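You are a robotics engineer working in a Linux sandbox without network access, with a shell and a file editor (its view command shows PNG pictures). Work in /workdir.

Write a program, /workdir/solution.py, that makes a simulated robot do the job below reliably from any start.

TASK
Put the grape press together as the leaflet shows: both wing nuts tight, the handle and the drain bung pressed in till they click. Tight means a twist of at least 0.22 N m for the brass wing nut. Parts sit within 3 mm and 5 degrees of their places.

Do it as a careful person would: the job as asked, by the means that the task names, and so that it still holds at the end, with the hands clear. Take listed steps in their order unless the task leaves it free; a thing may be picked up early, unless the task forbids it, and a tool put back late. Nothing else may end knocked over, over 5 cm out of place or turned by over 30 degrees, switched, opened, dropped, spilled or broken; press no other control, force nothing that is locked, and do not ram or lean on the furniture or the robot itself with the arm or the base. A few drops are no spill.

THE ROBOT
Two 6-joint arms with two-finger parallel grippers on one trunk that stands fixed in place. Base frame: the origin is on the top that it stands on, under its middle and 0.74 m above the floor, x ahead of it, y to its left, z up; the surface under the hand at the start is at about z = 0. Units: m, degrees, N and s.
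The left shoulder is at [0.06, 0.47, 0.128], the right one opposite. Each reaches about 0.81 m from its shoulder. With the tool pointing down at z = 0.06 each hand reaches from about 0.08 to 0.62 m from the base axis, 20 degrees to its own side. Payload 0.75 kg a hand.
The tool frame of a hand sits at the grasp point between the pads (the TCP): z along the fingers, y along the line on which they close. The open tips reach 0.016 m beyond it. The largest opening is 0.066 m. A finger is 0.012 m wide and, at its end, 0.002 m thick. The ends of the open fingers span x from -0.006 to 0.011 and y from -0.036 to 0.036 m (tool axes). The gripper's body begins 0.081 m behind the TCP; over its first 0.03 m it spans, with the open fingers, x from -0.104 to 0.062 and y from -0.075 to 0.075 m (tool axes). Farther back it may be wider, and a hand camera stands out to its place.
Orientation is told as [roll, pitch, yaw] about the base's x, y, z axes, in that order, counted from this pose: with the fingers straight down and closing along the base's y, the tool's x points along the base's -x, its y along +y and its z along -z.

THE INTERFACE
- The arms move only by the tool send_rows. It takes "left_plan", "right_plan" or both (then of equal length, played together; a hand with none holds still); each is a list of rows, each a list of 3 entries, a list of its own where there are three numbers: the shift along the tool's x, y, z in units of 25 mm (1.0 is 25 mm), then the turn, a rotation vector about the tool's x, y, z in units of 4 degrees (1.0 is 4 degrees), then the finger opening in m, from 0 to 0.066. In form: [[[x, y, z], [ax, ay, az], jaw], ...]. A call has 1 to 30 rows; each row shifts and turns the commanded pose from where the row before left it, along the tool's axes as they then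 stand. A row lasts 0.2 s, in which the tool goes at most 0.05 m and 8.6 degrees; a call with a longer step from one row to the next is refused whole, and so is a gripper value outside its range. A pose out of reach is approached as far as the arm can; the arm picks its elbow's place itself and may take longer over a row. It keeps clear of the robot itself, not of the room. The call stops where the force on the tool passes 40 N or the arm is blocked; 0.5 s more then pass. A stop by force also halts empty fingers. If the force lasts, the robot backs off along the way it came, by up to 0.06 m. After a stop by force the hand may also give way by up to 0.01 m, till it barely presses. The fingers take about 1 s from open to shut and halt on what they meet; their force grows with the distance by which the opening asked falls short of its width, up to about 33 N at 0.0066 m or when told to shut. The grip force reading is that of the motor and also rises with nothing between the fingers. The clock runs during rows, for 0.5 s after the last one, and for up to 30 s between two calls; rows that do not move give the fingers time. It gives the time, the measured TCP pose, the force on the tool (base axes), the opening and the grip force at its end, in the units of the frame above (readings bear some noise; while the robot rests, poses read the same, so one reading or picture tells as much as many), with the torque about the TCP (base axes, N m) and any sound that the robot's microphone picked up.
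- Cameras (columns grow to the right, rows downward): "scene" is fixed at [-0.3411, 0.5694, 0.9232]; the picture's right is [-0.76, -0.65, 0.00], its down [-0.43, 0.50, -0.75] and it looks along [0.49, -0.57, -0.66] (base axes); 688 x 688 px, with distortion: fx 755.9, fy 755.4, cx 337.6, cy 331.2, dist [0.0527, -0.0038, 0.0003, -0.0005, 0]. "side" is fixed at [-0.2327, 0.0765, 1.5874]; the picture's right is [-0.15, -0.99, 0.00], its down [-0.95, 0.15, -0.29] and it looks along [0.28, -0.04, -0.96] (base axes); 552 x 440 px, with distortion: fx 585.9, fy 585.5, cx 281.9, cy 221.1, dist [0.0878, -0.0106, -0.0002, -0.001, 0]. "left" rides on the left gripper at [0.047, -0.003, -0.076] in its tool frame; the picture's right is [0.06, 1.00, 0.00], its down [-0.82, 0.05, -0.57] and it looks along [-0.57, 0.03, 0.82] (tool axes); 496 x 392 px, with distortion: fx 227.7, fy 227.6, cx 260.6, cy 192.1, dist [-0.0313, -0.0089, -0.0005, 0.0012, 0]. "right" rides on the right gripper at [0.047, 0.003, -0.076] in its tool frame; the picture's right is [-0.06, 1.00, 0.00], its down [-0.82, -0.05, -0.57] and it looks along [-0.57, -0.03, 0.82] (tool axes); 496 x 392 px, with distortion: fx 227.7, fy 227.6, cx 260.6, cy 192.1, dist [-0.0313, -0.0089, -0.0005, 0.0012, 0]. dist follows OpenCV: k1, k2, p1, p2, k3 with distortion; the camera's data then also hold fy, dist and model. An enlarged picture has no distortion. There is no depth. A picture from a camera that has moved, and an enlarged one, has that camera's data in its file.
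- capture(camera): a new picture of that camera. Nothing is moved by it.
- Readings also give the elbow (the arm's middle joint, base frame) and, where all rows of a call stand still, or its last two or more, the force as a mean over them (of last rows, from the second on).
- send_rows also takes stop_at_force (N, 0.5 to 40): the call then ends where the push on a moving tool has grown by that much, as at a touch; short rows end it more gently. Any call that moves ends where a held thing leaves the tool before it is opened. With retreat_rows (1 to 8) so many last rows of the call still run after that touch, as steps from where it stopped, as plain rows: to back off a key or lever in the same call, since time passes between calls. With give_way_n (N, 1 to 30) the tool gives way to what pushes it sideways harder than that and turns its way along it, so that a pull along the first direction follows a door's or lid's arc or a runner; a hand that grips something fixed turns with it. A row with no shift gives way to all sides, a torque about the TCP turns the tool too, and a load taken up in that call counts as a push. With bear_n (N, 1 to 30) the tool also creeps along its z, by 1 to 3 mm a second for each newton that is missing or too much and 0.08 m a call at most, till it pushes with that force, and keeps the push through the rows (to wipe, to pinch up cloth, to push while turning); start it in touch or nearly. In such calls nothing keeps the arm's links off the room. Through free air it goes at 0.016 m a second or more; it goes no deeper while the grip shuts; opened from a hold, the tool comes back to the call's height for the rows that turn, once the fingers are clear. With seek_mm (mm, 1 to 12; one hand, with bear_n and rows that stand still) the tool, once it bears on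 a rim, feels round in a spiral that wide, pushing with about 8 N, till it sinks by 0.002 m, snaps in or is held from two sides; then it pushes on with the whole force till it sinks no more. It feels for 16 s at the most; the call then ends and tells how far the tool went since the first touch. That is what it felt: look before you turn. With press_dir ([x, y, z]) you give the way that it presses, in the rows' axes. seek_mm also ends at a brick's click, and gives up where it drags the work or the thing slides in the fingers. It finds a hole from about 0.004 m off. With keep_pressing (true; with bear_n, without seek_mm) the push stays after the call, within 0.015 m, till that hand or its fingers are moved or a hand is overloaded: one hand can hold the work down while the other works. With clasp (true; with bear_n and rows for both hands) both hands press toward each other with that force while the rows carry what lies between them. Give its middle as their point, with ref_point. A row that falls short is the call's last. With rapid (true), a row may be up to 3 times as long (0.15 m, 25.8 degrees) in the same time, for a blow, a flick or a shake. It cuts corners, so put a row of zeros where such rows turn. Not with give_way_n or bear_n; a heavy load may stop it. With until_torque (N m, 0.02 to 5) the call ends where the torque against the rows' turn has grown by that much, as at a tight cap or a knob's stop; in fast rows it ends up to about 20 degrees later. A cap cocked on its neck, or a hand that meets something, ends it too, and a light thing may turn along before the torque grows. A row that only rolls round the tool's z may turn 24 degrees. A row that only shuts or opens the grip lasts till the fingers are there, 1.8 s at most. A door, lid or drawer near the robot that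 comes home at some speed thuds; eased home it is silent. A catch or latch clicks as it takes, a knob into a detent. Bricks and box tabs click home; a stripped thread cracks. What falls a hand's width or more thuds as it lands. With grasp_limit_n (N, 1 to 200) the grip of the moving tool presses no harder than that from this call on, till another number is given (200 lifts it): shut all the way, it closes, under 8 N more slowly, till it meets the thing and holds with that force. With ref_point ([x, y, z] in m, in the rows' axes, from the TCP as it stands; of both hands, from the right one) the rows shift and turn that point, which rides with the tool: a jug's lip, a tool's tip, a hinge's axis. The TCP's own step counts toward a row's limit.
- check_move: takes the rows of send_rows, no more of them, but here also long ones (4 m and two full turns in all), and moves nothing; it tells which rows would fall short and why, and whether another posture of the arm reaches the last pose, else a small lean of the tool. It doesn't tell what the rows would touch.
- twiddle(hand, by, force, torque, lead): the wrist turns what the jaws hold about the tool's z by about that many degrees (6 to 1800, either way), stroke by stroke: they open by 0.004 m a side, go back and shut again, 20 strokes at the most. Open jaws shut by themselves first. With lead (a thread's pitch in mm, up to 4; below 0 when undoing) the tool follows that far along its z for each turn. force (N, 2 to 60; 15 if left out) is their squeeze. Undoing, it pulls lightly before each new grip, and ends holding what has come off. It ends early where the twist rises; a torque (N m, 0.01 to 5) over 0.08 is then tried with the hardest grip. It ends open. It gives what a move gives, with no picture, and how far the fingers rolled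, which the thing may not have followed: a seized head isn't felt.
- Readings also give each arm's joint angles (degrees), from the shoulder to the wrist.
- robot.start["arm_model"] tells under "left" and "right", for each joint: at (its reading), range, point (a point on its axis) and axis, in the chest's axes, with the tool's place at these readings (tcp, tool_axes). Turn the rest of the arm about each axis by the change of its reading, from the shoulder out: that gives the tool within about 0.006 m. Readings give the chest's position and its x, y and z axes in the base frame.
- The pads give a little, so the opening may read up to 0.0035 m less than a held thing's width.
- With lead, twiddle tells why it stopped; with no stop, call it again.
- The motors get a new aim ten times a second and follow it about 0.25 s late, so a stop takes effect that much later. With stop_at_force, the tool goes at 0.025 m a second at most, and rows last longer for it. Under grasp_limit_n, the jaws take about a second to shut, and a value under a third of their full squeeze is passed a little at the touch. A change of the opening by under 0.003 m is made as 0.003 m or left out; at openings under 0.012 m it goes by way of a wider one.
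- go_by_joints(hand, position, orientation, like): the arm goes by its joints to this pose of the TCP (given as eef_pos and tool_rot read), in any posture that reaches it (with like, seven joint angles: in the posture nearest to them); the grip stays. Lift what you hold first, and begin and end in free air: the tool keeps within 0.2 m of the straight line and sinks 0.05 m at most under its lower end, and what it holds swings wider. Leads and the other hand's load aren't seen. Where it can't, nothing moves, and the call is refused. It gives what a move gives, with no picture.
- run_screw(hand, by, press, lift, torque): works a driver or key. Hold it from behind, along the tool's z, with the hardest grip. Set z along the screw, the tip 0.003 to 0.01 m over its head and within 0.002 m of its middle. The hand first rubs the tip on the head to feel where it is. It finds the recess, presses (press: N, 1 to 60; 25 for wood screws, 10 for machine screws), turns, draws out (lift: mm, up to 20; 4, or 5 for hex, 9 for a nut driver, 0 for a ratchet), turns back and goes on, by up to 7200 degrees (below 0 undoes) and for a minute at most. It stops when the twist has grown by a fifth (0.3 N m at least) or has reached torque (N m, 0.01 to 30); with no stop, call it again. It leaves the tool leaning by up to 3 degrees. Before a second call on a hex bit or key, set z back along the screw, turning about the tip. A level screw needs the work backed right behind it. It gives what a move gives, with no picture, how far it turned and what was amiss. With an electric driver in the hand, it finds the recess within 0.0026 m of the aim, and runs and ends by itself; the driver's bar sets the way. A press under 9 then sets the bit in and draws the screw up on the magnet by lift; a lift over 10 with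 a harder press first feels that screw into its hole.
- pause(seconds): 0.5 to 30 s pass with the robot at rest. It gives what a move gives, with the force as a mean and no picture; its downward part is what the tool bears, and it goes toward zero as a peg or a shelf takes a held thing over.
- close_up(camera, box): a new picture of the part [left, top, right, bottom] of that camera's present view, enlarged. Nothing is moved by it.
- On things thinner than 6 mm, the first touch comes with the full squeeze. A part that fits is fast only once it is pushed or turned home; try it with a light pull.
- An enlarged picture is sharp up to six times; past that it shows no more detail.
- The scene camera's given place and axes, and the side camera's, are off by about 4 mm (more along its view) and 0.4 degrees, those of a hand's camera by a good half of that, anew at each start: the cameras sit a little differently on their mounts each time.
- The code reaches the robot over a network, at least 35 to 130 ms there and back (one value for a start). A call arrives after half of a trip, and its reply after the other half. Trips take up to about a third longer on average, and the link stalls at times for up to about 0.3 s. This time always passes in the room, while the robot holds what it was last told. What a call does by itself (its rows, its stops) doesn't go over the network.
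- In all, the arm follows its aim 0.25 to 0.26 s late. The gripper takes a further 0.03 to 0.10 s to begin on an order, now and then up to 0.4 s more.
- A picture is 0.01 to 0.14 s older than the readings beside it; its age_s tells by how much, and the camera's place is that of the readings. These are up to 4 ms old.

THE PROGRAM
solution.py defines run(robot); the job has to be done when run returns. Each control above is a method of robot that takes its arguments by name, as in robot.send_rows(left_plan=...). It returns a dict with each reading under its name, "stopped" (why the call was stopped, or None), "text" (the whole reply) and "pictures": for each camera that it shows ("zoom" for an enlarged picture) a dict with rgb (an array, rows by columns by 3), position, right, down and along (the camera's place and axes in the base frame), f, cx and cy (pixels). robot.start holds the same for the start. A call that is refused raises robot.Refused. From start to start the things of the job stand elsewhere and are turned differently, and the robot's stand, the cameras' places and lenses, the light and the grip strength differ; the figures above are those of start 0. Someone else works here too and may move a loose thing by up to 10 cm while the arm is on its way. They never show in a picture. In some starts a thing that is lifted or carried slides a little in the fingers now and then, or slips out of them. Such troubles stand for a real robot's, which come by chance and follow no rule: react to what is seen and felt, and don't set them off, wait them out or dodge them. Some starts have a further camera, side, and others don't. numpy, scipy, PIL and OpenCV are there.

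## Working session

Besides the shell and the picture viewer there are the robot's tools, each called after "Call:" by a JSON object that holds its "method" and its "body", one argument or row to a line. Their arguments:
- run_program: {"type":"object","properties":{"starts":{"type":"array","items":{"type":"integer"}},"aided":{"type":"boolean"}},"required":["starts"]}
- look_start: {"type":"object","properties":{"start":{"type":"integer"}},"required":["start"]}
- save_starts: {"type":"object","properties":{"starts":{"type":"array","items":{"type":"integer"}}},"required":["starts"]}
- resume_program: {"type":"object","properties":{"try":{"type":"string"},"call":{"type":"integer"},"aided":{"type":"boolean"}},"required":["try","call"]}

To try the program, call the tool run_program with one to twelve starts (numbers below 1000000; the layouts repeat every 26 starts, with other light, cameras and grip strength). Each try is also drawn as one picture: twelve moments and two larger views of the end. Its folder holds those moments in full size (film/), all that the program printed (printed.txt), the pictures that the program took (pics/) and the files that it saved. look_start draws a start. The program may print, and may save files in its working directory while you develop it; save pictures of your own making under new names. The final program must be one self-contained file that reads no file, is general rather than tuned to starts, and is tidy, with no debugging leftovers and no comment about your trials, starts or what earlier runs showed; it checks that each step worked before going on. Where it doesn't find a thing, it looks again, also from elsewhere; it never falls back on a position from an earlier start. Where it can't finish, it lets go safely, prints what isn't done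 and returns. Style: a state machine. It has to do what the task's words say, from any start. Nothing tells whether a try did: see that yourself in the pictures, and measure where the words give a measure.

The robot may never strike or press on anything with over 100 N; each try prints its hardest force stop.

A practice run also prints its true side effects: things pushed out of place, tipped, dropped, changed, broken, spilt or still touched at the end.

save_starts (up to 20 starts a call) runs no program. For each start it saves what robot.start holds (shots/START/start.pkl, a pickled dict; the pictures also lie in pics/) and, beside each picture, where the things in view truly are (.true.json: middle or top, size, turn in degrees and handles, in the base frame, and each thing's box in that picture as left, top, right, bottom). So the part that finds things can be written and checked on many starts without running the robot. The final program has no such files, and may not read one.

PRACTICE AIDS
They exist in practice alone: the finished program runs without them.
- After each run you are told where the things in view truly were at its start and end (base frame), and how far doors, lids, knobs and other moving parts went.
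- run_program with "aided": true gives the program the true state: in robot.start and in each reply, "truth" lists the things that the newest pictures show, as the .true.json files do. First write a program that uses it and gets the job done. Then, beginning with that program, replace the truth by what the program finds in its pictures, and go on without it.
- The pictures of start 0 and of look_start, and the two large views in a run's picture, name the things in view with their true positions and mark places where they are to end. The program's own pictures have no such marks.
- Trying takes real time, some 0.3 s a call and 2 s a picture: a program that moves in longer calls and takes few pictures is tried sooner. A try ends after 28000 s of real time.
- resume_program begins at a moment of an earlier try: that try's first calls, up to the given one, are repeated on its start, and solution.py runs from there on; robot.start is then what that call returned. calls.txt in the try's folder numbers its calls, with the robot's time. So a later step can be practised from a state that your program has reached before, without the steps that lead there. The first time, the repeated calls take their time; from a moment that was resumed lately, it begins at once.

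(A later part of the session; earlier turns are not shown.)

```bash
cd /workdir && cat src/d_vision.py src/e_arm.py
```

```text
# ---------------------------------------------------------------- pictures

class Picture:
    """A picture with its lens and the pose of its camera."""

    def __init__(self, data, camera=None, white=None):
        self.rgb = np.ascontiguousarray(data["rgb"])
        self.size = np.array(self.rgb.shape[1::-1])
        self.f = np.array([data["f"], data.get("fy", data["f"])])
        self.centre = np.array([data["cx"], data["cy"]])
        self.dist = np.array(data["dist"], float) if "dist" in data else None
        if camera is None:
            axes = np.stack([data["right"], data["down"], data["along"]], 1)
            camera = pose(data["position"], Rotation.from_matrix(axes).as_matrix())
        self.camera = camera
        self.arm = self.reading = self.width = None
        self.log = np.log(cv2.GaussianBlur(self.rgb.astype(np.float32), (0, 0), 0.7) + 12.0)
        self.white = self._table_colour() if white is None else white
        self.log -= self.white
        self._grain, self._likeness = {}, {}

    def _table_colour(self):
        """The bench top's colour, which stands for the light and the camera's cast."""
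        log = self.log[::4, ::4].reshape(-1, 3)
        log = log[log[:, 1] > math.log(70)]
        chroma = log[:, :2] - log[:, 1:]
        cast, level = np.array([0.125, 0.175]), math.log(110)
        for radius in (0.09, 0.06, 0.04):
            near = np.abs(chroma - cast).max(1) < radius
            if near.sum() > 300:
                cast, level = np.median(chroma[near], 0), np.median(log[near, 1])
        return np.float32([level + cast[0], level, level - cast[1]])

    def grain(self, blur):
        """Per pixel the direction of the edges near it, as a doubled angle weighted by their strength."""
        if blur not in self._grain:
            grey = self.log.mean(2, keepdims=True)
            mixed = np.concatenate([grey, 2 * (self.log - grey)], 2)
            gx, gy = (cv2.Sobel(mixed, cv2.CV_32F, *d, scale=0.25) for d in ((1, 0), (0, 1)))
            xx, yy, xy = (gx * gx).sum(2), (gy * gy).sum(2), (gx * gy).sum(2)
            field = np.stack([xx - yy, 2 * xy], 2) / (xx + yy + 0.12 ** 2)[..., None]
            self._grain[blur] = cv2.GaussianBlur(field, (0, 0), blur) * np.float32(max(1.0, 0.6 * blur))
        return self._grain[blur]

    def likeness(self, material):
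        if material not in self._likeness:
            self._likeness[material] = np.float32(likeness(self.log, material))
        return self._likeness[material]

    def pixels(self, points):
        """Where points, given in the camera's axes, show."""
        xy = points[..., :2] / np.maximum(points[..., 2:], 1e-3)
        if self.dist is not None:
            k1, k2, p1, p2 = self.dist[:4]
            x, y = xy[..., 0], xy[..., 1]
            r2 = np.minimum(x * x + y * y, 2.5)
            s = 1 + k1 * r2 + k2 * r2 * r2
            xy = np.stack([x * s + 2 * p1 * x * y + p2 * (r2 + 2 * x * x),
                           y * s + p1 * (r2 + 2 * y * y) + 2 * p2 * x * y], -1)
        return xy * self.f + self.centre

    def project(self, points):
        return self.pixels(place(inverse(self.camera), points))

    def inside(self, uv, border=0.0):
        return np.all((uv >= border) & (uv <= self.size - 1 - border), axis=-1)


def triangles_in_view(placed):
    """The faces of (mesh, pose in the camera) pairs that look at the camera."""
    found = [np.zeros((0, 3, 3))]
    for mesh, T in placed:
        tri = place(T, mesh.corners)[mesh.faces]
        facing = np.einsum("ij,ij->i", np.cross(tri[:, 1] - tri[:, 0], tri[:, 2] - tri[:, 0]), tri[:, 0]) < 0
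        found.append(tri[facing & (tri[:, :, 2].max(1) > 0.005)])
    return np.concatenate(found)


def hidden(points, tri, gap=0.5 * MM):
    """Which points lie behind one of the triangles; all in the camera's axes."""
    out = np.zeros(len(points), bool)
    if not len(points) or not len(tri):
        return out
    uv = (points[:, :2] / points[:, 2:]).astype(np.float32)
    flat = (tri[:, :, :2] / np.maximum(tri[:, :, 2:], 1e-5)).astype(np.float32)
    lo, hi = flat.min(1), flat.max(1)
    near = np.all((lo <= uv.max(0)) & (hi >= uv.min(0)), axis=1)
    tri, lo, hi = tri[near], lo[near], hi[near]
    i, j = np.nonzero((uv[:, :1] >= lo[:, 0]) & (uv[:, :1] <= hi[:, 0]) & (uv[:, 1:] >= lo[:, 1]) & (uv[:, 1:] <= hi[:, 1]))
    sides = np.cross(tri, np.roll(tri, -1, axis=1))
    w = np.einsum("ijk,ik->ij", sides[j], points[i])
    volume = np.einsum("ij,ij->i", sides[:, 0], tri[:, 2])
    within = np.all(w <= 0, axis=1)
    i, reach = i[within], volume[j[within]] / np.minimum(w[within].sum(1), -1e-30)
    out[i[(1 - reach) * np.linalg.norm(points[i], axis=1) > gap]] = True
    return out


class Outline:
    """Sample points on the edges of one mesh that a picture shows."""

    def __init__(self, picture, mesh, T, tri, spacing=4.0, limit=700):
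        corners = place(T, mesh.corners)
        a, b = corners[mesh.edges[:, 0]], corners[mesh.edges[:, 1]]
        n = mesh.normals @ T[:3, :3].T
        facing = -np.einsum("ijk,ik->ij", n, a) / np.linalg.norm(a, axis=1, keepdims=True)
        front = facing > 0
        border = front[:, 0] != front[:, 1]
        crease = front.all(1) & (np.einsum("ij,ij->i", n[:, 0], n[:, 1]) < 0.8) & (facing.min(1) > 0.1)
        use = np.flatnonzero((border | crease | (mesh.rim & (facing[:, 0] > 0.15)))
                             & (np.minimum(a[:, 2], b[:, 2]) > 0.01))
        length = np.minimum(np.linalg.norm(picture.pixels(a[use]) - picture.pixels(b[use]), axis=1), 1500)
        ends = np.cumsum(length)
        total = ends[-1] if len(use) else 0.0
        spacing = max(spacing, total / (3 * limit))
        at = np.arange(spacing / 2, total, spacing)
        k = np.searchsorted(ends, at)
        edge, share = use[k], 1 - (ends[k] - at) / length[k]
        points = a[edge] + share[:, None] * (b[edge] - a[edge])
        uv = picture.pixels(points)
        along = picture.pixels(points + 1e-3 * (b[edge] - a[edge])) - uv
        along /= np.maximum(np.linalg.norm(along, axis=1, keepdims=True), 1e-12)
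        keep = np.flatnonzero(picture.inside(uv, 3))
        keep = keep[~hidden(points[keep], tri)]
        if len(keep) > limit:
            keep = keep[np.linspace(0, len(keep) - 1, limit).astype(int)]
        self.edge, self.share = edge[keep], share[keep]
        self.points = place(inverse(T), points[keep])
        self.rim, self.border = mesh.rim[self.edge], border[self.edge]
        self.material = mesh.edge_material[self.edge]
        own_side = np.where(front[self.edge, 0] & ~self.rim, 1.0, -1.0)
        self.normal = np.stack([-along[keep, 1], along[keep, 0]], 1) * own_side[:, None]

    def __len__(self):
        return len(self.points)


def soft(x):
    return 0.5 + 0.5 * np.tanh(x)


def likeness(log, material):
    """From 0 to 1, how well colours, taken relative to the bench top's, suit a material."""
    a, b, v = log[..., 0] - log[..., 1], log[..., 1] - log[..., 2], log[..., 1]
    if material == RED:
        return soft((a - 0.22) / 0.1) * soft((0.5 * a - b - 0.02) / 0.08)
    if material == OAK:
        return soft((a + b - 0.17) / 0.07) * soft((b - 0.3 * a) / 0.06) * soft((a - 0.3 * b) / 0.05)
    if material == BRASS:
        return soft((b - 1.7 * a - 0.1) / 0.1) * soft((b - 0.22) / 0.1)
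    if material == BLACK:
        return soft((-0.4 - v) / 0.2) * soft((0.03 - a - b) / 0.08)
    if material == TIN:
        return soft((-0.04 - a - b) / 0.04) * soft((v + 0.75) / 0.2)
    if material == PAPER:
        return soft((v - 0.22) / 0.1) * soft(-(a + b) / 0.05)
    return np.full(a.shape, 0.6, np.float32)


def suits(log, materials):
    """likeness for rows of colours, each row with a material of its own."""
    out = np.empty(log.shape[:-1], np.float32)
    for material in np.unique(materials):
        rows = materials == material
        out[rows] = likeness(log[rows], material)
    return out


def edge_profiles(picture, outline, uv, reach):
    """How much each place within reach along each sample's normal looks like its edge."""
    step = 0.5 if reach <= 8 else 1.0
    pad = int(2 / step)
    s = np.arange(-reach - 2, reach + 2.01, step, dtype=np.float32)
    n = outline.normal.astype(np.float32)
    line = uv.astype(np.float32)[:, None] + s[None, :, None] * n[:, None]
    along = np.stack([n[:, 1], -n[:, 0]], 1)[:, None]
    colour = sum(cv2.remap(picture.log, line + k * along, None, cv2.INTER_LINEAR, borderMode=cv2.BORDER_REPLICATE)
                 for k in (-1.2, 0.0, 1.2)) / 3
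    half = pad // 2
    change = colour[:, pad + half:-half] - colour[:, half:-pad - half]
    grey = change.mean(2)
    strength = np.sqrt(grey ** 2 + 4 * ((change - grey[..., None]) ** 2).sum(2))
    strength = np.where(outline.rim[:, None], np.maximum(-grey, 0), strength)
    return s[pad:-pad], strength, 0.1 + 0.9 * suits(colour[:, :-2 * pad], outline.material)


def edge_candidates(picture, outline, uv, reach, count=4):
    """The few best edge places of each sample, as offsets along its normal with weights."""
    s, strength, like = edge_profiles(picture, outline, uv, reach)
    lo, mid, hi = strength[:, :-2], strength[:, 1:-1], strength[:, 2:]
    weight = np.where((mid >= lo) & (mid > hi), mid ** 2 / (mid ** 2 + 0.1 ** 2) * like[:, 1:-1], 0)
    fine = s[1:-1] + (s[1] - s[0]) * 0.5 * (lo - hi) / np.minimum(lo - 2 * mid + hi, -1e-9)
    best = np.argsort(-weight, axis=1)[:, :count]
    weight = np.take_along_axis(weight, best, 1)
    return np.where(weight > 0, np.take_along_axis(fine, best, 1), 0), weight


class View:
    """A picture, its camera's pose in some frame, and the things there that may be in the way."""

    def __init__(self, picture, camera, blockers=()):
        self.picture, self.to_camera = picture, inverse(camera)
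        self.blockers = triangles_in_view([(mesh, self.to_camera @ T) for mesh, T in blockers])
        self._clear = None

    def sight(self, points):
        """For a grid of far points: their pixels, and weights that are zero where they do not show."""
        picture = self.picture
        if self._clear is None:
            uv = np.stack(np.meshgrid(*(np.arange(4, n, 8) for n in picture.size)), -1)
            rays = np.concatenate([(uv - picture.centre) / picture.f, np.ones(uv.shape[:2] + (1,))], 2) * 3
            clear = np.float32(~hidden(rays.reshape(-1, 3), self.blockers)).reshape(uv.shape[:2])
            self._clear = cv2.erode(clear, np.ones((3, 3)))
        local = place(self.to_camera, points).astype(np.float32)
        uv, depth = picture.pixels(local).astype(np.float32), local[..., 2]
        height = (inverse(self.to_camera)[2, 3] - points[..., 2]).astype(np.float32)
        sharpness = np.minimum(picture.f[0] / np.maximum(depth, 0.05) / 600, 1.5) * height ** 2 / (local ** 2).sum(-1)
        return uv, cv2.remap(self._clear, uv / 8 - 0.5, None, cv2.INTER_NEAREST) * (depth > 0.05) * sharpness ** 2

    def outline(self, mesh, T, **options):
        T = self.to_camera @ T
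        return Outline(self.picture, mesh, T, np.concatenate([self.blockers, triangles_in_view([(mesh, T)])]), **options)

    def pixels(self, T, points):
        return self.picture.pixels(place(self.to_camera @ T, points))

    def scale(self, point):
        """Pixels per metre at a point."""
        return self.picture.f[0] / max(0.03, place(self.to_camera, point)[2])


class Fit:
    """A fitted pose with its covariance, the share of the edge samples that were found, and their number."""

    def __init__(self, T, cov=None, share=0.0, count=0):
        self.T, self.cov, self.share, self.count = T, cov, share, count


def spread(shift, angle):
    """The covariance of a nudge from standard deviations in mm and degrees."""
    return np.diag(np.r_[np.broadcast_to(shift, 3) * MM, np.broadcast_to(angle, 3) * DEG] ** 2 + 1e-12)


def about(cov, lever):
    """The covariance of a body's nudge, told for the point that lies `lever` from the one it was told for."""
    A = np.eye(6)
    A[:3, 3:] = np.cross(np.eye(3), lever).T
    return A @ cov @ A.T


def turned(cov, R):
    A = np.kron(np.eye(2), R)
    return A @ cov @ A.T


def fit_pose(mesh, prior, cov, views, start=None, widths=(3, 2, 1.2, 0.8, 0.6)):
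    """Slides a mesh onto the edges in the views, from a start pose and with a prior."""
    stiffness = np.linalg.inv(cov)
    x = np.zeros(6) if start is None else offset(prior, start)
    result = Fit(nudged(prior, x), cov)
    fine = max(1.0, 0.35 * MM * max(view.scale(prior[:3, 3]) for view in views))
    for index, width in enumerate(np.maximum(widths, 0.6 * fine)):
        T = nudged(prior, x)
        if index % 2 == 0:
            outlines = [(view, view.outline(mesh, T, spacing=3.0)) for view in views]
        rows = []
        for view, outline in outlines:
            if len(outline):
                uv = view.pixels(T, outline.points)
                moved = [view.pixels(nudged(T, 1e-5 * e), outline.points) - uv for e in np.eye(6)]
                rows.append(((np.stack(moved, 1) * outline.normal[:, None]).sum(2) / 1e-5,
                             *edge_candidates(view.picture, outline, uv, max(3, int(2.5 * width)))))
        if not rows:
            break
        J, places, weight = (np.concatenate(column) for column in zip(*rows))
        step, noise = np.zeros(6), 6 * width ** 2
        for _ in range(7):
            p = weight * np.exp(-0.5 * ((places - (J @ step)[:, None]) / width) ** 2)
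            p /= p.sum(1, keepdims=True) + 0.1
            H = J.T @ (J * p.sum(1, keepdims=True)) / noise + stiffness
            step = np.linalg.solve(H, J.T @ (p * places).sum(1) / noise - stiffness @ x)
        x = offset(prior, nudged(T, step))
        found = (weight * np.exp(-0.5 * ((places - (J @ step)[:, None]) / fine) ** 2)).max(1)
        result = Fit(nudged(prior, x), np.linalg.inv(H), float(found.mean()), len(found))
    return result


def pose_scores(mesh, T, nudges, views, blur):
    """How well the mesh's edges meet the pictures' at each small nudge of the pose T."""
    total, count = np.zeros(len(nudges)), 0
    turns = Rotation.from_rotvec(nudges[:, 3:]).as_matrix()
    for view in views:
        outline = view.outline(mesh, T, spacing=3.0, limit=160)
        if not len(outline):
            continue
        picture, R = view.picture, view.to_camera[:3, :3]
        points = np.einsum("kij,nj->nki", R @ turns, outline.points @ T[:3, :3].T)
        uv = picture.pixels(points + place(view.to_camera, T[:3, 3] + nudges[:, :3])).astype(np.float32)
        n = outline.normal.astype(np.float32)
        doubled = np.stack([n[:, 0] ** 2 - n[:, 1] ** 2, 2 * n[:, 0] * n[:, 1]], 1)
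        edge = (cv2.remap(picture.grain(blur), uv, None, cv2.INTER_LINEAR) * doubled[:, None]).sum(2)
        colour = cv2.remap(picture.log, uv - (1.5 + blur) * n[:, None], None, cv2.INTER_NEAREST)
        total += (np.minimum(edge, 0.8) * (0.25 + 0.75 * suits(colour, outline.material))).sum(0)
        count += len(outline)
    return total / max(count, 20)


def find_pose(mesh, prior, cov, views, tries=3, samples=1500):
    """Searches the prior's spread for the mesh, and fits it from the most promising poses."""
    values, axes = np.linalg.eigh(cov)
    draws = np.random.default_rng(0).uniform(-2.5, 2.5, (samples, 6))
    draws[0] = 0
    nudges = draws * np.sqrt(np.maximum(values, 0)) @ axes.T
    reach = max(view.scale(prior[:3, 3]) for view in views) * math.sqrt(np.linalg.eigvalsh(cov[:3, :3])[-1])
    blur = 1.5 if reach < 8 else 3.0 if reach < 25 else 5.0
    scores = pose_scores(mesh, prior, nudges, views, blur) - 0.002 * (draws ** 2).sum(1)
    corners = place(pose(R=prior[:3, :3]), mesh.corners[::max(1, len(mesh.corners) // 12)])
    apart = 1.5 * blur / max(view.scale(prior[:3, 3]) for view in views)
    fits = []
    for _ in range(tries):
        best = nudges[np.argmax(scores)]
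        fits.append(fit_pose(mesh, prior, cov, views, nudged(prior, best), (1.3 * blur, blur, 1.5, 1.0, 0.8, 0.6)))
        d = nudges - best
        scores[np.linalg.norm(d[:, None, :3] + np.cross(d[:, None, 3:], corners), axis=2).max(1) < apart] = -1
    stiffness = np.linalg.inv(cov)
    return max(fits, key=lambda f: f.share * min(1.0, f.count / 30)
               - 0.002 * offset(prior, f.T) @ stiffness @ offset(prior, f.T))


# ---------------------------------------------------------------- the arms

UPPER_ARM, FOREARM, WRIST = np.array([0.05955, 0, 0.3]), 0.3, 0.1997
JOINT_MIN = np.array([-171, -100, 22, -171, -101, -171]) * DEG
JOINT_MAX = np.array([171, 66, 170, 171, 122, 171]) * DEG
FINGERS_DOWN = np.diag([-1.0, 1.0, -1.0])
OPEN = 0.066
ROW_TIME = 0.2

LINK_MASSES = np.array([0.79, 0.32, 0.41, 0.115, 0.6])
SAG = np.array([0, 0.2, 0.1, 0.9, 0.8, 0]) * DEG           # per N m of the arm's own weight
GIVE = np.array([0.42, 0.42, 0.25, 1.5, 1.5, 2.0]) * DEG   # per N m of load
PLAY = np.array([0.22, 0.52, 0.25, 0.25, 0.28, 0.38]) * DEG
PLAY_GROWTH = np.array([0, 0.1, 0.08, 0, 0, 0]) * DEG      # per N m
CREEP = np.array([0.1, 0.14, 0.12, 0.2, 0.15, 0.22]) * DEG  # per second, at full play

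FINGER_SECTIONS = [(16, -4, 8.5, 0, 2), (-46, -23, 28, 3.5, 22), (-53, -25, 30.5, 4, 23), (-60, -24, 27, 4.5, 23),
                   (-81, -14, 18, 5, 23)]
FINGERS = [in_mm(hull([(x, side * y, z) for z, x0, x1, y0, y1 in FINGER_SECTIONS
                       for x in (x0, x1) for y in (y0, y1)], BLACK)) for side in (1, -1)]


def finger_edges():
    """The edges at which the open fingers stand out against the bench in their own camera."""
    corners = np.array([(-12.3, 2.3, -25), (-0.9, 0, 16), (9, 0, 16), (9, 1.3, 16), (17.2, 13.6, -20)]) * MM + Y * OPEN / 2
    edges = np.array([(1, 0), (2, 1), (4, 3), (5, 6), (6, 7), (8, 9)])
    return Mesh(np.vstack([corners, corners * (1, -1, 1)]), [], STEEL, edges, np.tile(-UP, (6, 2, 1)),
                np.ones(6, bool), np.full(6, STEEL))


class Stopped(Exception):
    """A move was cut short."""


def angles_of(R):
    return Rotation.from_matrix(R @ FINGERS_DOWN).as_euler("xyz", degrees=True).tolist()


class Arm:
    """One arm: its kinematics, its calibration, and moves that make up for sag and friction.

    Joint vectors are true angles, that is readings plus the calibrated offsets.
    """

    def __init__(self, robot, hand):
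        self.robot, self.hand = robot, hand
        self.side = 1 if hand == "left" else -1
        self.shoulder = np.add(robot.start["chest position"], robot.start["arm_model"][hand]["point"][1])
        self.offsets, self.mount_error = np.zeros(6), np.zeros(6)
        self.bias, self.more_play = np.zeros(6), np.zeros(6)
        self.jaw, self.load, self.aim = OPEN, None, None
        self.read(robot.start)
        self.lens = self.nominal_mount = self.white = None

    # kinematics

    def chain(self, q):
        """The tool's pose, and a point on and the direction of each joint's axis."""
        R1 = rot_z(q[0])
        elbow = self.shoulder + R1 @ rot_y(q[1]) @ UPPER_ARM
        R3 = R1 @ rot_y(q[1] + q[2])
        wrist = elbow + R3[:, 2] * FOREARM
        R4 = R3 @ rot_z(q[3])
        R6 = R4 @ rot_y(q[4]) @ rot_z(q[5])
        return (pose(wrist + R6[:, 2] * WRIST, R6), np.array([self.shoulder, self.shoulder, elbow, wrist, wrist, wrist]),
                np.array([UP, R1[:, 1], R1[:, 1], R3[:, 2], R4[:, 1], R6[:, 2]]))

    def forward(self, q):
        return self.chain(q)[0]

    def jacobian(self, q, point=None):
        T, points, axes = self.chain(q)
        return np.vstack([np.cross(axes, (T[:3, 3] if point is None else point) - points).T, axes.T])

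    def postures(self, T):
        """The joint vectors within the limits that put the tool at T."""
        d = T[:3, 3] - T[:3, 2] * WRIST - self.shoulder
        upper, kink = norm(UPPER_ARM), math.atan2(UPPER_ARM[0], UPPER_ARM[2])
        cosine = (d @ d - upper ** 2 - FOREARM ** 2) / (2 * upper * FOREARM)
        if abs(cosine) > 1:
            return []
        bend, waist = math.acos(cosine), math.atan2(d[1], d[0])
        lean = (math.atan2(math.hypot(d[0], d[1]), d[2]) - kink
                - math.atan2(FOREARM * math.sin(bend), upper + FOREARM * cosine))
        M = (rot_z(waist) @ rot_y(lean + bend + kink)).T @ T[:3, :3]
        roll, pitch, spin = math.atan2(M[1, 2], M[0, 2]), math.acos(min(1.0, M[2, 2])), math.atan2(M[2, 1], -M[2, 0])
        both = [np.array([waist, lean, bend + kink, *w])
                for w in ((roll, pitch, spin), (wrap(roll + math.pi), -pitch, wrap(spin + math.pi)))]
        return [q for q in both if self.allows(q)]

    def allows(self, q):
        return bool(np.all((q - self.offsets >= JOINT_MIN) & (q - self.offsets <= JOINT_MAX)))

    def strain(self, q):
        """How awkward a posture is: stretched, folded, near a limit, or with a straight or twisted wrist."""
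        margin = np.minimum(q - self.offsets - JOINT_MIN, JOINT_MAX - q + self.offsets).min()
        excess = np.array([(60 - q[2] / DEG) / 13, (q[2] / DEG - 140) / 15, (12 - margin / DEG) / 6,
                           (28 - abs(q[4]) / DEG) / 12, (abs(q[3]) / DEG - 50) / 70])
        return float((np.maximum(excess, 0) ** 2).sum())

    def posture_near(self, T, q, within=40 * DEG):
        return next((p for p in self.postures(T) if np.abs(p - q).max() < within), None)

    def solve(self, T, q, weight=1e-3):
        """The joint vector near q that suits the pose T best."""
        start, scale = q, np.array([1, 1, 1, 0.1, 0.1, 0.1])
        for _ in range(4):
            J = self.jacobian(q) * scale[:, None]
            q = q + np.linalg.solve(J.T @ J + weight ** 2 * np.eye(6),
                                    J.T @ (offset(self.forward(q), T) * scale) + weight ** 2 * (start - q))
        return q

    def straight(self, q, T, step=0.01):
        """Joint vectors along the straight line from q to the pose T, or None where there are none."""
        start = self.forward(q)
        way = offset(start, T)
        count = max(1, math.ceil(max(norm(way[:3]) / step, norm(way[3:]) / (5 * DEG))))
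        path = [q]
        for k in range(1, count + 1):
            path.append(self.posture_near(nudged(start, way * k / count), path[-1], 25 * DEG))
            if path[-1] is None:
                return None
        return path

    # readings

    def read(self, reply):
        angles = np.radians(reply[self.hand + "_joint angles"])[[0, 1, 3, 4, 5, 6]]
        angles[[0, 3, 5]] *= -self.side
        R = Rotation.from_euler("xyz", reply[self.hand + "_tool_rot"], degrees=True).as_matrix() @ FINGERS_DOWN
        self.reading = self.solve(pose(reply[self.hand + "_eef_pos"], R), angles, 0.1)
        self.width = reply[self.hand + "_width"]
        self.force = np.array(reply[self.hand + "_force"])
        self.reply = reply

    @property
    def q(self):
        return self.reading + self.offsets

    @property
    def tool(self):
        return self.forward(self.q)

    @property
    def mount(self):
        return nudged(self.nominal_mount, self.mount_error)

    def camera(self, reading):
        return self.forward(reading + self.offsets) @ self.mount

    def read_mount(self):
        self.read(self.robot.pause(seconds=3.0))
        self.lens = Picture(self.robot.capture(camera=self.hand)["pictures"][self.hand])
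        self.nominal_mount = inverse(self.forward(self.reading)) @ self.lens.camera

    def photo(self, box=None):
        """A new picture of the hand camera, or an enlarged part of it."""
        if box is None:
            data = self.robot.capture(camera=self.hand)["pictures"][self.hand]
        else:
            data = self.robot.close_up(camera=self.hand, box=[int(v) for v in box])["pictures"]["zoom"]
        picture = Picture(data, white=self.white)
        self.reading = self.solve(picture.camera @ inverse(self.nominal_mount), self.reading, 0.01)
        picture.arm, picture.reading, picture.width = self, self.reading, self.width
        return picture

    def fingers(self, T, width):
        return [(mesh, T @ pose((0, side * width / 2, 0))) for mesh, side in zip(FINGERS, (1, -1))]

    # moves

    def command(self, q, drag):
        """The joint command that holds the arm at q; drag, from -1 to 1, is the friction to be overcome."""
        T, points, axes = self.chain(q)
        shoulder, elbow, wrist = points[0], points[2], points[3]
        centres = np.array([shoulder + 0.68 * (elbow - shoulder), elbow + 0.35 * (wrist - elbow),
                            elbow + 0.83 * (wrist - elbow), wrist + 0.045 * T[:3, 2], wrist + 0.11 * T[:3, 2]])
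        levers = np.cross(axes, UP) * 9.81
        carried = np.triu(np.ones((6, 6)))[:, 1:] * LINK_MASSES
        own = np.einsum("jk,jki,ji->j", carried, centres[None] - points[:, None], levers)
        load = np.zeros(6)
        if self.load is not None:
            mass, centre = self.load
            load = mass * np.einsum("ji,ji->j", place(T, centre) - points, levers)
        play = PLAY + PLAY_GROWTH * np.abs(own + load) + self.more_play
        return q - self.offsets - SAG * own - GIVE * load + self.bias + drag * play

    def take_aim(self):
        """Sets the commanded pose outright, so that later rows start from a known one."""
        self.aim = self.forward(self.command(self.q, 0))
        self.read(self.robot.go_by_joints(hand=self.hand, position=self.aim[:3, 3].tolist(),
                                          orientation=angles_of(self.aim[:3, :3])))

    def paced(self, path, speed):
        """The path cut into one joint vector per row, easing in and out."""
        path = np.array(path)
        poses = [self.forward(q) for q in path]
        cost = [max(norm(d[:3]) / 0.036, norm(d[3:]) / (7.4 * DEG), np.abs(b - a).max() / (10 * DEG))
                for a, b, d in zip(path, path[1:], map(offset, poses, poses[1:]))]
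        speed = np.broadcast_to(speed, len(path))
        at = np.r_[0, np.cumsum(cost / np.minimum(speed[1:], speed[:-1]))]
        count = math.ceil(at[-1] + 0.9) if at[-1] > 0.5 else 1
        steps = np.ones(count)
        steps[[0, -1]] = 0.5
        marks = np.r_[0, np.cumsum(steps)] / steps.sum() * at[-1]
        return np.stack([np.interp(marks, at, column) for column in path.T], 1)

    def rows_to(self, aims):
        rows, before = [], self.aim
        for aim in aims:
            way = offset(before, aim)
            count = max(1, math.ceil(max(norm(way[:3]) / 0.049, norm(way[3:]) / (8.5 * DEG))))
            marks = [nudged(before, way * k / count) for k in range(count + 1)]
            for a, b in zip(marks, marks[1:]):
                step = inverse(a) @ b
                rows.append(([(step[:3, 3] / 0.025).tolist(), (turn_vector(step[:3, :3]) / (4 * DEG)).tolist(), self.jaw], b))
            before = aim
        return rows

    def send(self, aims, **options):
        rows = self.rows_to(aims)
        for first in range(0, len(rows), 30):
            part = rows[first:first + 30]
            self.read(self.robot.send_rows(**{self.hand + "_plan": [row for row, _ in part]}, **options))
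            self.aim = part[-1][1]
            if self.reply["stopped"]:
                self.aim = self.forward(self.reading)
                raise Stopped(self.reply["stopped"])

    def follow(self, path, speed=1.0, learn=True, relax=True, **options):
        """Moves along the joint vectors of a path and comes to rest at its end."""
        marks = self.paced(path, speed)
        marks = np.vstack([marks[:1], marks, marks[-1:]])
        steps = np.vstack([np.zeros(6), np.diff(marks, axis=0), np.zeros(6)])
        drags = np.clip((steps[:-2] + 1.01 * steps[1:-1] + steps[2:]) / (3 * ROW_TIME * CREEP), -1, 1)
        aims = [self.forward(self.command(q, drag)) for q, drag in zip(marks[1:], drags)]
        if relax:
            aims.append(self.forward(self.command(marks[-1], 0)))
        self.send(aims, **options)
        if learn:
            drag = drags[-1]
            miss = np.clip(marks[-1] - self.q, -0.6 * DEG, 0.6 * DEG) * (np.abs(drag) > 0.5)
            self.bias += 0.35 * miss
            self.more_play = np.clip(self.more_play + 0.35 * miss * np.sign(drag), -0.6 * PLAY, 1.5 * PLAY)

    def settle(self, T, point=(0, 0, 0), tolerance=0.5 * MM, tries=3):
        """Small moves until the point, given in the tool's axes, lies where the pose T puts it."""
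        for attempt in range(tries + 1):
            miss = norm(place(self.tool, point) - place(T, point))
            if miss < tolerance or attempt == tries:
                return miss
            self.follow([self.q, self.solve(T, self.q)], 0.3)

    def set_jaw(self, width, **options):
        self.jaw = float(np.clip(width, 0, OPEN))
        self.send([self.aim], **options)
```

```bash
cd /workdir && cat src/f_space.py src/g_find.py src/h_cell.py
```

```text
# ---------------------------------------------------------------- clearance and paths

def gaps(balls, solids, far=0.03, floor=0.0):
    """For each set of balls (x, y, z, radius), its least distance from the solids and the bench top."""
    balls = np.asarray(balls)
    least = np.minimum((balls[..., 2] - balls[..., 3]).min(1) - floor, far)
    if not solids:
        return least
    low = balls[..., 2] - balls[..., 3] < max(s.high[2] for s in solids) + far
    owner, balls = np.nonzero(low)[0], balls[low]
    if not len(balls):
        return least
    centres, radii = balls[:, :3], balls[:, 3]
    lows, highs = centres - radii[:, None] - far, centres + radii[:, None] + far
    all_low, all_high = lows.min(0), highs.max(0)
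    for solid in solids:
        if np.all(solid.low < all_high) and np.all(solid.high > all_low):
            near = np.flatnonzero(np.all((lows < solid.high) & (highs > solid.low), axis=1))
            if len(near):
                np.minimum.at(least, owner[near], solid.distance(centres[near]) - radii[near])
    return least


def finger_balls():
    sections = np.array(FINGER_SECTIONS, float)[::-1]
    balls = []
    for z in np.r_[np.arange(16, -25, -3.0), np.arange(-27, -82, -6.0)]:
        x0, x1, y0, y1 = (np.interp(z, sections[:, 0], sections[:, k]) for k in range(1, 5))
        xs = np.linspace(x0, x1, 2 + int((x1 - x0) / 11))
        balls += [(x, y, z, (16 - z) / 40) for x in xs for y in (y0, y1)]
        balls += [(x, (y0 + y1) / 2, z, (16 - z) / 40) for x in (x0, x1) if y1 - y0 > 10]
    return np.array(balls) * MM


FINGER_BALLS = finger_balls()
BODY_BALLS = np.array([(x, y, -92, 14) for x in (-7, 10) for y in np.linspace(-65, 65, 9)]
                      + [(-82, y, z, 25) for y in (-6, 6) for z in (-112, -122)]
                      + [(-50, 0, -126, 18), (48, 0, -87, 16), (30, 0, -95, 14), (0, -25, -112, 20), (0, 25, -112, 20)]
                      + [(0, 0, z, 36) for z in (-128, -152, -176, -200)]) * MM


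def hand_balls(width):
    finger = FINGER_BALLS + (0, width / 2, 0, 0)
    return np.vstack([finger, finger * (1, -1, 1, 1), BODY_BALLS])


def balls_at(T, balls):
    return np.column_stack([place(T, balls[:, :3]), balls[:, 3]])


def arm_balls(arm, q, balls):
    """The balls that ride with the tool, and those of the forearm."""
    T, points, _ = arm.chain(q)
    forearm = np.column_stack([np.linspace(points[2], points[3], 9)[:-1], np.full(8, 0.036)])
    return np.vstack([balls_at(T, balls), forearm])


def path_gaps(arm, path, balls, solids, far=0.03):
    return gaps([arm_balls(arm, q, balls) for q in path], solids, far)


def arched(arm, start, goal, height):
    """The joint line between two postures, with the wrist lifted by a height between its ends."""
    reach = norm(arm.forward(start)[:3, 3] - arm.forward(goal)[:3, 3]) + 2 * height
    count = max(3, math.ceil(max(reach / 0.018, np.abs(goal - start).max() / (5 * DEG))))
    path = []
    for s in np.linspace(0, 1, count + 1):
        lift = height * min(1.0, 6 * s * (1 - s)) if height else 0.0
        eased = s if not height else s * s * (3 - 2 * s)
        q = start + eased * (goal - start)
        if lift:
            d = arm.chain(q)[1][3] - arm.shoulder + UP * lift
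            length = min(norm(d), max(0.54, norm(d - UP * lift)))
            upper, kink = norm(UPPER_ARM), math.atan2(UPPER_ARM[0], UPPER_ARM[2])
            bend = math.acos((length ** 2 - upper ** 2 - FOREARM ** 2) / (2 * upper * FOREARM))
            lean = (math.acos(min(1.0, d[2] / length)) - kink
                    - math.atan2(FOREARM * math.sin(bend), upper + FOREARM * math.cos(bend)))
            pitch = q[4] + (q[1] + q[2] - lean - bend - kink) * math.cos(q[3])
            pitch = np.clip(pitch, JOINT_MIN[4] + arm.offsets[4], JOINT_MAX[4] + arm.offsets[4])
            q = np.array([q[0], lean, bend + kink, q[3], pitch, q[5]])
        path.append(q)
    return path


def keeps_clear(arm, path, balls, solids, margin):
    """Whether a path keeps a margin from the solids; near its ends, as much as they allow."""
    found = path_gaps(arm, path, balls, solids, margin)
    tips = np.array([arm.forward(q)[:3, 3] for q in path])
    way = np.r_[0, np.cumsum(np.maximum(np.linalg.norm(np.diff(tips, axis=0), axis=1),
                                        0.1 * np.abs(np.diff(path, axis=0)).max(1)))]
    near_ends = np.minimum(found[0] + 0.15 * np.maximum(way - 0.03, 0), found[-1] + 0.15 * np.maximum(way[-1] - way - 0.03, 0))
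    return bool(np.all(found >= np.minimum(margin, 0.8 * near_ends - 0.0005)))


def ways_out(arm, q, balls, solids):
    """Straight strokes that lead from a posture into freer air, the most promising first."""
    T, here = arm.forward(q), path_gaps(arm, [q], balls, solids)[0]
    shifts = [UP * z for z in (0.05, 0.12)] + [d * r + UP * z for d in around(12) for r, z in ((0.045, 0.005), (0.09, 0.02))]
    found = []
    for shift in shifts:
        path = arm.straight(q, shifted(T, shift), 0.006)
        if path is not None and arm.strain(path[-1]) < max(3.0, arm.strain(q)):
            room = path_gaps(arm, path, balls, solids)
            if room.min() > min(0.75 * here - 0.0005, 0.008):
                found.append((room[-1] + room.min() - 0.05 * norm(shift[:2]) - 0.004 * arm.strain(path[-1]), path))
    return [path for _, path in sorted(found, key=lambda pair: -pair[0])]


def free_path(arm, start, goal, balls, solids, margin=0.02):
    """A joint path that keeps clear of the solids, or None."""
    def bridge(out, into):
        for height in (0, 0.03, 0.06, 0.1, 0.15, 0.2):
            middle = arched(arm, out[-1], into[-1], height)
            if keeps_clear(arm, middle, balls, solids, margin):
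                return out[:-1] + middle + into[-2::-1]
        return None
    path = bridge([start], [goal])
    if path is None:
        outs, intos = ([[q]] + ways_out(arm, q, balls, solids)[:4] for q in (start, goal))
        pairs = sorted(itertools.product(range(len(outs)), range(len(intos))), key=sum)[1:]
        path = next(filter(None, (bridge(outs[i], intos[j]) for i, j in pairs)), None)
    return path

# ---------------------------------------------------------------- finding things on the bench

CELL = 0.004
BENCH = np.array([(-0.075, -0.76), (0.66, 0.76)])


def seen_from_above(mesh, rest):
    """A mesh at rest as small masks, one for each material and height: +1 on it, -0.7 around it."""
    tri = place(rest, mesh.corners)[mesh.faces]
    reach = math.ceil(np.hypot(tri[..., 0], tri[..., 1]).max() / CELL) + 4
    x, y = (np.mgrid[-reach:reach + 1, -reach:reach + 1] + 0.01) * CELL
    top, material = np.full(x.shape, -1.0), np.zeros(x.shape, int)
    for corners, made_of in zip(tri, mesh.material):
        a, b, c = corners
        area = (b[0] - a[0]) * (c[1] - a[1]) - (b[1] - a[1]) * (c[0] - a[0])
        if area > 1e-9:
            w = [((u[0] - x) * (v[1] - y) - (u[1] - y) * (v[0] - x)) / area for u, v in ((b, c), (c, a), (a, b))]
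            z = w[0] * a[2] + w[1] * b[2] + w[2] * c[2]
            hit = (np.minimum.reduce(w) >= 0) & (z > top)
            top[hit], material[hit] = z[hit], made_of
    away, nearest = distance_transform_edt(top < 0, return_indices=True)
    storey = max(0.012, top.max() / 8)
    level, material = np.round(top / storey)[tuple(nearest)], material[tuple(nearest)]
    inside, around = (away == 0) & (material != STEEL), (away > 1.5) & (away < 3.2)
    weight = inside / inside.sum() - 0.7 * around / around.sum()
    groups = {(m, h) for m, h in zip(material[inside].tolist(), level[inside].tolist())}
    return [(m, h * storey, np.float32(weight * ((material == m) & (level == h)))) for m, h in sorted(groups)]


class Survey:
    """Colour maps of a part of the bench, put together from several views, and the things that they show."""

    def __init__(self, views, area=BENCH):
        low, high = np.maximum(area[0], BENCH[0]), np.minimum(area[1], BENCH[1])
        self.grid = np.stack(np.meshgrid(*map(np.arange, low, high, (CELL, CELL)), indexing="ij"), -1)
        self.views = views
        self.masks = [np.ones(view.picture.size[::-1], np.float32) for view in views]

    def explain(self, mesh, T):
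        """Leaves the pixels of a known thing out of the maps."""
        for view, mask in zip(self.views, self.masks):
            tri = triangles_in_view([(mesh, view.to_camera @ T)])
            tri = tri[(tri[..., 2] > 0.02).all(1)]
            shape = np.zeros(mask.shape, np.uint8)
            for corners in np.round(view.picture.pixels(tri)).astype(np.int32):
                cv2.fillConvexPoly(shape, corners, 1)
            reach = 1 + 2 * math.ceil(min(2 * MM * view.scale(T[:3, 3]), 12))
            mask[cv2.dilate(shape, np.ones((reach, reach))) > 0] = 0

    def layer(self, material, z):
        points = np.concatenate([self.grid, np.full(self.grid.shape[:2] + (1,), z)], 2)
        total, count = 0.0, 0.02
        for view, mask in zip(self.views, self.masks):
            uv, weight = view.sight(points)
            fresh = cv2.remap(mask, uv, None, cv2.INTER_NEAREST)
            total = total + weight * fresh * cv2.remap(view.picture.likeness(material), uv, None, cv2.INTER_LINEAR)
            count = count + weight * (0.1 + 0.9 * fresh)
        return np.float32(total / count)

    def places(self, kind, rest, count):
        """The best few (score, pose) pairs for a kind of thing in one of its resting poses."""
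        period = 2 * math.pi / max(1, kind.turns if rest[2, 2] > 0.9 else 1)
        steps = 1 if rest[2, 2] > 0.9 and not kind.turns else math.ceil(period * max(kind.radius, 0.02) / 0.012)
        yaws = np.arange(-24, 25, 4) * DEG if kind is LEAFLET else np.arange(steps) * period / steps
        masks, scores = [(self.layer(material, z), mask) for material, z, mask in seen_from_above(kind.mesh, rest)], []
        size = len(masks[0][1])
        for yaw in yaws:
            M = cv2.getRotationMatrix2D(((size - 1) / 2,) * 2, yaw / DEG, 1)
            scores.append(sum(cv2.filter2D(layer, -1, cv2.warpAffine(mask, M, (size, size)),
                                           borderType=cv2.BORDER_REPLICATE) for layer, mask in masks))
        best, which, found = np.max(scores, 0), np.argmax(scores, 0), []
        for _ in range(count):
            cell = np.unravel_index(np.argmax(best), best.shape)
            found.append((float(best[cell]), flat_pose(*self.grid[cell], yaws[which[cell]]) @ rest))
            best[np.linalg.norm(self.grid - self.grid[cell], axis=2) < max(0.025, 0.6 * kind.radius)] = -1
        return found

    def check(self, kind, T, looks=3):
        """Fits the edges of a thing in the views that show it best; gives the share found and the pose."""
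        points = place(T, kind.balls[None, ::3, :3])
        weights = [view.sight(points)[1].mean() for view in self.views]
        views = [self.views[k] for k in np.argsort(weights)[::-1][:looks] if weights[k] > 0]
        doubt = max(4, 40 * kind.radius)
        cov = about(spread((doubt, doubt, 0.5), (0.3, 0.3, max(2, 0.3 / kind.radius))), T[:3, 3] - place(T, kind.centre))
        starts = [T] if T[2, 2] > 0.9 else [T, spun(T, place(T, kind.centre), math.pi)]
        results = [(0.0, T)]
        for start in starts if views else ():
            fits = [find_pose(kind.mesh, start, cov, [view], 1, 400) for view in views]
            shares = np.array([fit.share * min(1.0, fit.count / 25) for fit in fits])
            nudge = shares ** 3 @ [offset(start, fit.T) for fit in fits] / max((shares ** 3).sum(), 1e-9)
            results.append((float(shares.mean()), nudged(start, nudge)))
        return max(results, key=lambda result: result[0])

    def find(self, kind, tries=5):
        """The likeliest place of a thing, as a score from 0 to 1 and a pose."""
        seeds = sorted((seed for rest in kind.rests for seed in self.places(kind, rest, tries)), key=lambda seed: -seed[0])
        found = [(0.0, None)]
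        for score, T in seeds[:tries]:
            if score > max(0.2, 0.7 * seeds[0][0]):
                share, T = self.check(kind, T)
                found.append((math.sqrt(score * share), T))
        return max(found, key=lambda pair: pair[0])


# ---------------------------------------------------------------- calibration

class Calibration:
    """Joint offsets and camera mounts of both arms and the base's pose, from sightings of the base."""

    ARM_SPREAD = np.r_[np.array([1.0, 0.7, 0.7, 2.5, 1.5, 2.5]) * DEG, [2 * MM] * 3, [0.25 * DEG] * 3]

    def __init__(self, arms, base):
        self.arms, self.first, self.base = arms, base, base
        self.stiffness = np.diag(np.r_[self.ARM_SPREAD, self.ARM_SPREAD, 8 * MM, 8 * MM, 0.5 * MM, 1.5 * DEG] ** -2.0)
        self.x, self.cov = np.zeros(28), np.linalg.inv(self.stiffness)
        self.sightings = []

    def slopes(self, arm, reading):
        """How the base's apparent misplacement changes with the unknowns."""
        q, J = reading + arm.offsets, np.zeros((6, 28))
        axes, first = arm.forward(q)[:3, :3], 12 * self.arms.index(arm)
        J[:, first:first + 6] = arm.jacobian(q, self.base[:3, 3])
        J[:3, first + 6:first + 9] = J[3:, first + 9:first + 12] = axes
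        J[:3, first + 9:first + 12] = np.cross(axes.T, self.base[:3, 3] - arm.camera(reading)[:3, 3]).T
        J[[0, 1, 2, 5], [24, 25, 26, 27]] = -1
        return J

    def doubt(self, arm, reading):
        J = self.slopes(arm, reading)
        return J @ self.cov @ J.T

    def add_fingers(self, arm, pictures):
        """Places a camera on its hand by the fingertips that it sees."""
        views = [View(picture, arm.nominal_mount) for picture in pictures]
        cov = about(spread(2, 0.25), -arm.nominal_mount[:3, 3])
        fit = fit_pose(finger_edges(), np.eye(4), cov, views, widths=(6, 4, 3, 2, 1.5, 1, 0.7, 0.6))
        if fit.share > 0.45:
            self.sightings.append((arm, None, inverse(arm.nominal_mount) @ fit.T, np.linalg.inv(spread(0.35, 0.5))))
            self.solve()

    def add(self, arm, reading, fit):
        seen = inverse(arm.camera(reading)) @ fit.T
        self.sightings.append((arm, reading, seen, np.linalg.inv(fit.cov + spread((0.15, 0.15, 0.4), 0.1))))
        self.solve()

    def misfit(self, arm, reading, seen):
        if reading is not None:
            return self.slopes(arm, reading), offset(self.base, arm.camera(reading) @ seen)
        J, first = np.zeros((6, 28)), 12 * self.arms.index(arm) + 6
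        J[:, first:first + 6] = np.eye(6)
        J[:3, first + 3:first + 6] = np.cross(np.eye(3), -arm.mount[:3, 3]).T
        return J, offset(np.eye(4), arm.mount @ seen)

    def solve(self):
        for round_ in range(5):
            H, g = self.stiffness.copy(), self.stiffness @ self.x
            for arm, reading, seen, weight in self.sightings:
                J, miss = self.misfit(arm, reading, seen)
                weight = weight / (1 + (miss @ weight @ miss / 12 if round_ > 1 else 0))
                H, g = H + J.T @ weight @ J, g + J.T @ weight @ miss
            self.cov = np.linalg.inv(H)
            self.x = self.x - self.cov @ g
            for arm, values in zip(self.arms, self.x[:24].reshape(2, 12)):
                arm.offsets, arm.mount_error = values[:6], values[6:]
            self.base = nudged(self.first, np.r_[self.x[24:27], 0, 0, self.x[27]])


def viewpoints(arm, target, distances, slants=(0, 20, 40), aside=-13 * DEG):
    """Postures from which the hand camera has the target between the open fingers."""
    toward, found = rot_y(aside), []
    for slant in slants:
        for bearing in np.arange(0, 360, 45) if slant else (0,):
            for spin in np.arange(0, 360, 30):
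                R = rot_z(bearing * DEG) @ rot_y(slant * DEG) @ rot_z(spin * DEG) @ FINGERS_DOWN
                for distance in distances:
                    T = pose(target - R[:, 2] * distance, R @ toward.T) @ pose(-arm.mount[:3, 3])
                    found += [q for q in arm.postures(T) if q[4] > 20 * DEG and abs(q[3]) < 80 * DEG and q[2] > 50 * DEG]
    return found


def travel_time(arm, a, b):
    d = offset(arm.forward(a), arm.forward(b))
    return max(norm(d[:3]) / 0.16, np.abs(a - b).max() / (37 * DEG))

# ---------------------------------------------------------------- the work cell

STAND = [tube(54, 0, 90), tube(36, 0, 700)] + [tube(r, 0, z, at=(60, y)) for y in (470, -470)
                                                for r, z in ((106, 22), (78, 90), (62, 180))]
UNSEEN = [box(2000, 2000, 0, 195), box(400, 2000, 0, 265, at=(690, 0))]
SURVEY_SPOTS = [(0.2, 0.64), (0.43, 0.56), (0.22, 0.36), (0.44, 0.3), (0.1, 0.16), (0.36, 0.06)]


class Cell:
    """Both arms, their cameras, and what they have seen of the bench."""

    def __init__(self, robot):
        self.robot = robot
        self.arms = [Arm(robot, hand) for hand in HANDS]
        self.fixed_cameras = [name for name in robot.start["pictures"] if name not in HANDS]
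        self.calibration, self.pictures, self.things = None, [], []

    def home(self, arm):
        return np.array([-8 * arm.side, -22, 88, 0, 105, -8 * arm.side]) * DEG

    def view(self, picture, blockers=()):
        arm = picture.arm
        if arm is None:
            return View(picture, picture.camera, blockers)
        tool = arm.forward(picture.reading + arm.offsets)
        return View(picture, tool @ arm.mount, arm.fingers(tool, picture.width) + list(blockers))

    def fixed_photo(self, name):
        return Picture(self.robot.capture(camera=name)["pictures"][name])

    def go_high(self, arm, q):
        path = free_path(arm, arm.q, q, hand_balls(OPEN), STAND + UNSEEN)
        if path is not None:
            arm.follow(path)
        return path is not None

    def high_viewpoints(self, arm, target, distances, **options):
        found = viewpoints(arm, target, distances, **options)
        clear = path_gaps(arm, found, hand_balls(OPEN), STAND + UNSEEN, 0.04)
        return [q for q, gap in zip(found, clear) if gap > 0.03]

    def rise(self):
        for arm in self.arms:
            arm.aim = arm.forward(arm.command(arm.q, 0))
            for top in (0.29, 0.26, 0.23):
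                path = arm.straight(arm.q, raised(arm.tool, max(0.005, top - arm.tool[2, 3])))
                if path is not None:
                    arm.follow(path, learn=False)
                    break
            arm.take_aim()
            arm.read_mount()

    def survey(self, arm, spots):
        for x, y in spots:
            target = np.array([x, y * arm.side, 0])

            def cost(q):
                ray = unit(target - arm.camera(q - arm.offsets)[:3, 3])
                return travel_time(arm, arm.q, q) + 6 * (1 + ray[2])
            for q in sorted(self.high_viewpoints(arm, target, (0.36, 0.42), aside=-22 * DEG), key=cost):
                if self.go_high(arm, q):
                    self.pictures.append(arm.photo())
                    break
        arm.white = np.median([picture.white for picture in self.pictures if picture.arm is arm], 0)

    def find_base(self):
        views = [self.view(picture) for picture in self.pictures]
        fits = []
        for group in [views] + [[view] for view in views]:
            for score, T in Survey(group).places(BASE, np.eye(4), 1):
                if score > 0.35:
                    fits += [(find_pose(BASE.mesh, T, spread((10, 10, 6), (2, 2, 5)), [view]), view) for view in group[:1]]
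        fit, view = max(fits, key=lambda pair: pair[0].share * min(1, pair[0].count / 250)
                        + 0.2 * (pair[1].picture.arm is None))
        self.calibration = Calibration(self.arms, flat_pose(*fit.T[:2, 3], yaw_of(fit.T)))
        for arm in self.arms:
            self.calibration.add_fingers(arm, [picture for picture in self.pictures if picture.arm is arm])
        return fit

    def sight_base(self, picture, blockers=(), least=0.42):
        """Fits the base in a hand camera's picture and, if it shows well, improves the calibration."""
        calibration = self.calibration
        doubt = calibration.doubt(picture.arm, picture.reading)
        wide = np.trace(doubt[:3, :3]) > (5 * MM) ** 2
        fit = find_pose(BASE.mesh, calibration.base, doubt + spread(1.5, 0.5), [self.view(picture, blockers)],
                        tries=4 if wide else 1, samples=5000 if wide else 300)
        good = fit.share > least and fit.count > 150
        if good:
            calibration.add(picture.arm, picture.reading, fit)
        return fit if good else None

    def calibrate(self, arm, wanted=7):
        calibration, seen = self.calibration, 0
        options = self.high_viewpoints(arm, calibration.base[:3, 3] + UP * 0.03, (0.3, 0.34))
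        noise = np.linalg.inv(spread((0.3, 0.3, 0.8), 0.25))

        def worth(q):
            gain = np.linalg.slogdet(np.eye(6) + noise @ calibration.doubt(arm, q - arm.offsets))[1]
            time = travel_time(arm, arm.q, q)
            return (gain if seen else 0) - 0.35 * time - 0.05 * time ** 2
        while options and seen < wanted:
            q = options.pop(int(np.argmax([worth(q) for q in options])))
            if arm.allows(q) and self.go_high(arm, q):
                self.pictures.append(arm.photo())
                seen += self.sight_base(self.pictures[-1]) is not None
        return seen

    def find_things(self):
        survey = Survey([self.view(picture) for picture in self.pictures])
        self.base = Thing(BASE, self.calibration.base)
        self.things = [self.base]
        survey.explain(BASE.mesh, self.base.T)
        for kind in (LEAFLET, FULL_RACK, FULL_RACK, BEAM, FOLLOWER, HOOP, TOP, CRADLE, HANDLE, BLOCK, NUT, NUT, BUNG):
            score, T = survey.find(kind)
            if score > 0.3:
                survey.explain(kind.mesh, T)
                self.things.append(Thing(RACK if kind is FULL_RACK else kind, T))
                if kind is FULL_RACK:
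                    self.things += [Thing(STAVE, T @ pose(np.r_[at, RACK_FLOOR_Z] * MM)) for at in POCKETS]
        self.pictures = []

    def all(self, kind, fitted=None):
        return [thing for thing in self.things if thing.kind is kind and fitted in (None, thing.fitted)]

    def solids(self, *without):
        return STAND + [solid for thing in self.things if thing not in without for solid in thing.solids()]

    def blockers(self, *without):
        return [(thing.kind.mesh, thing.T) for thing in self.things if thing not in without]
```

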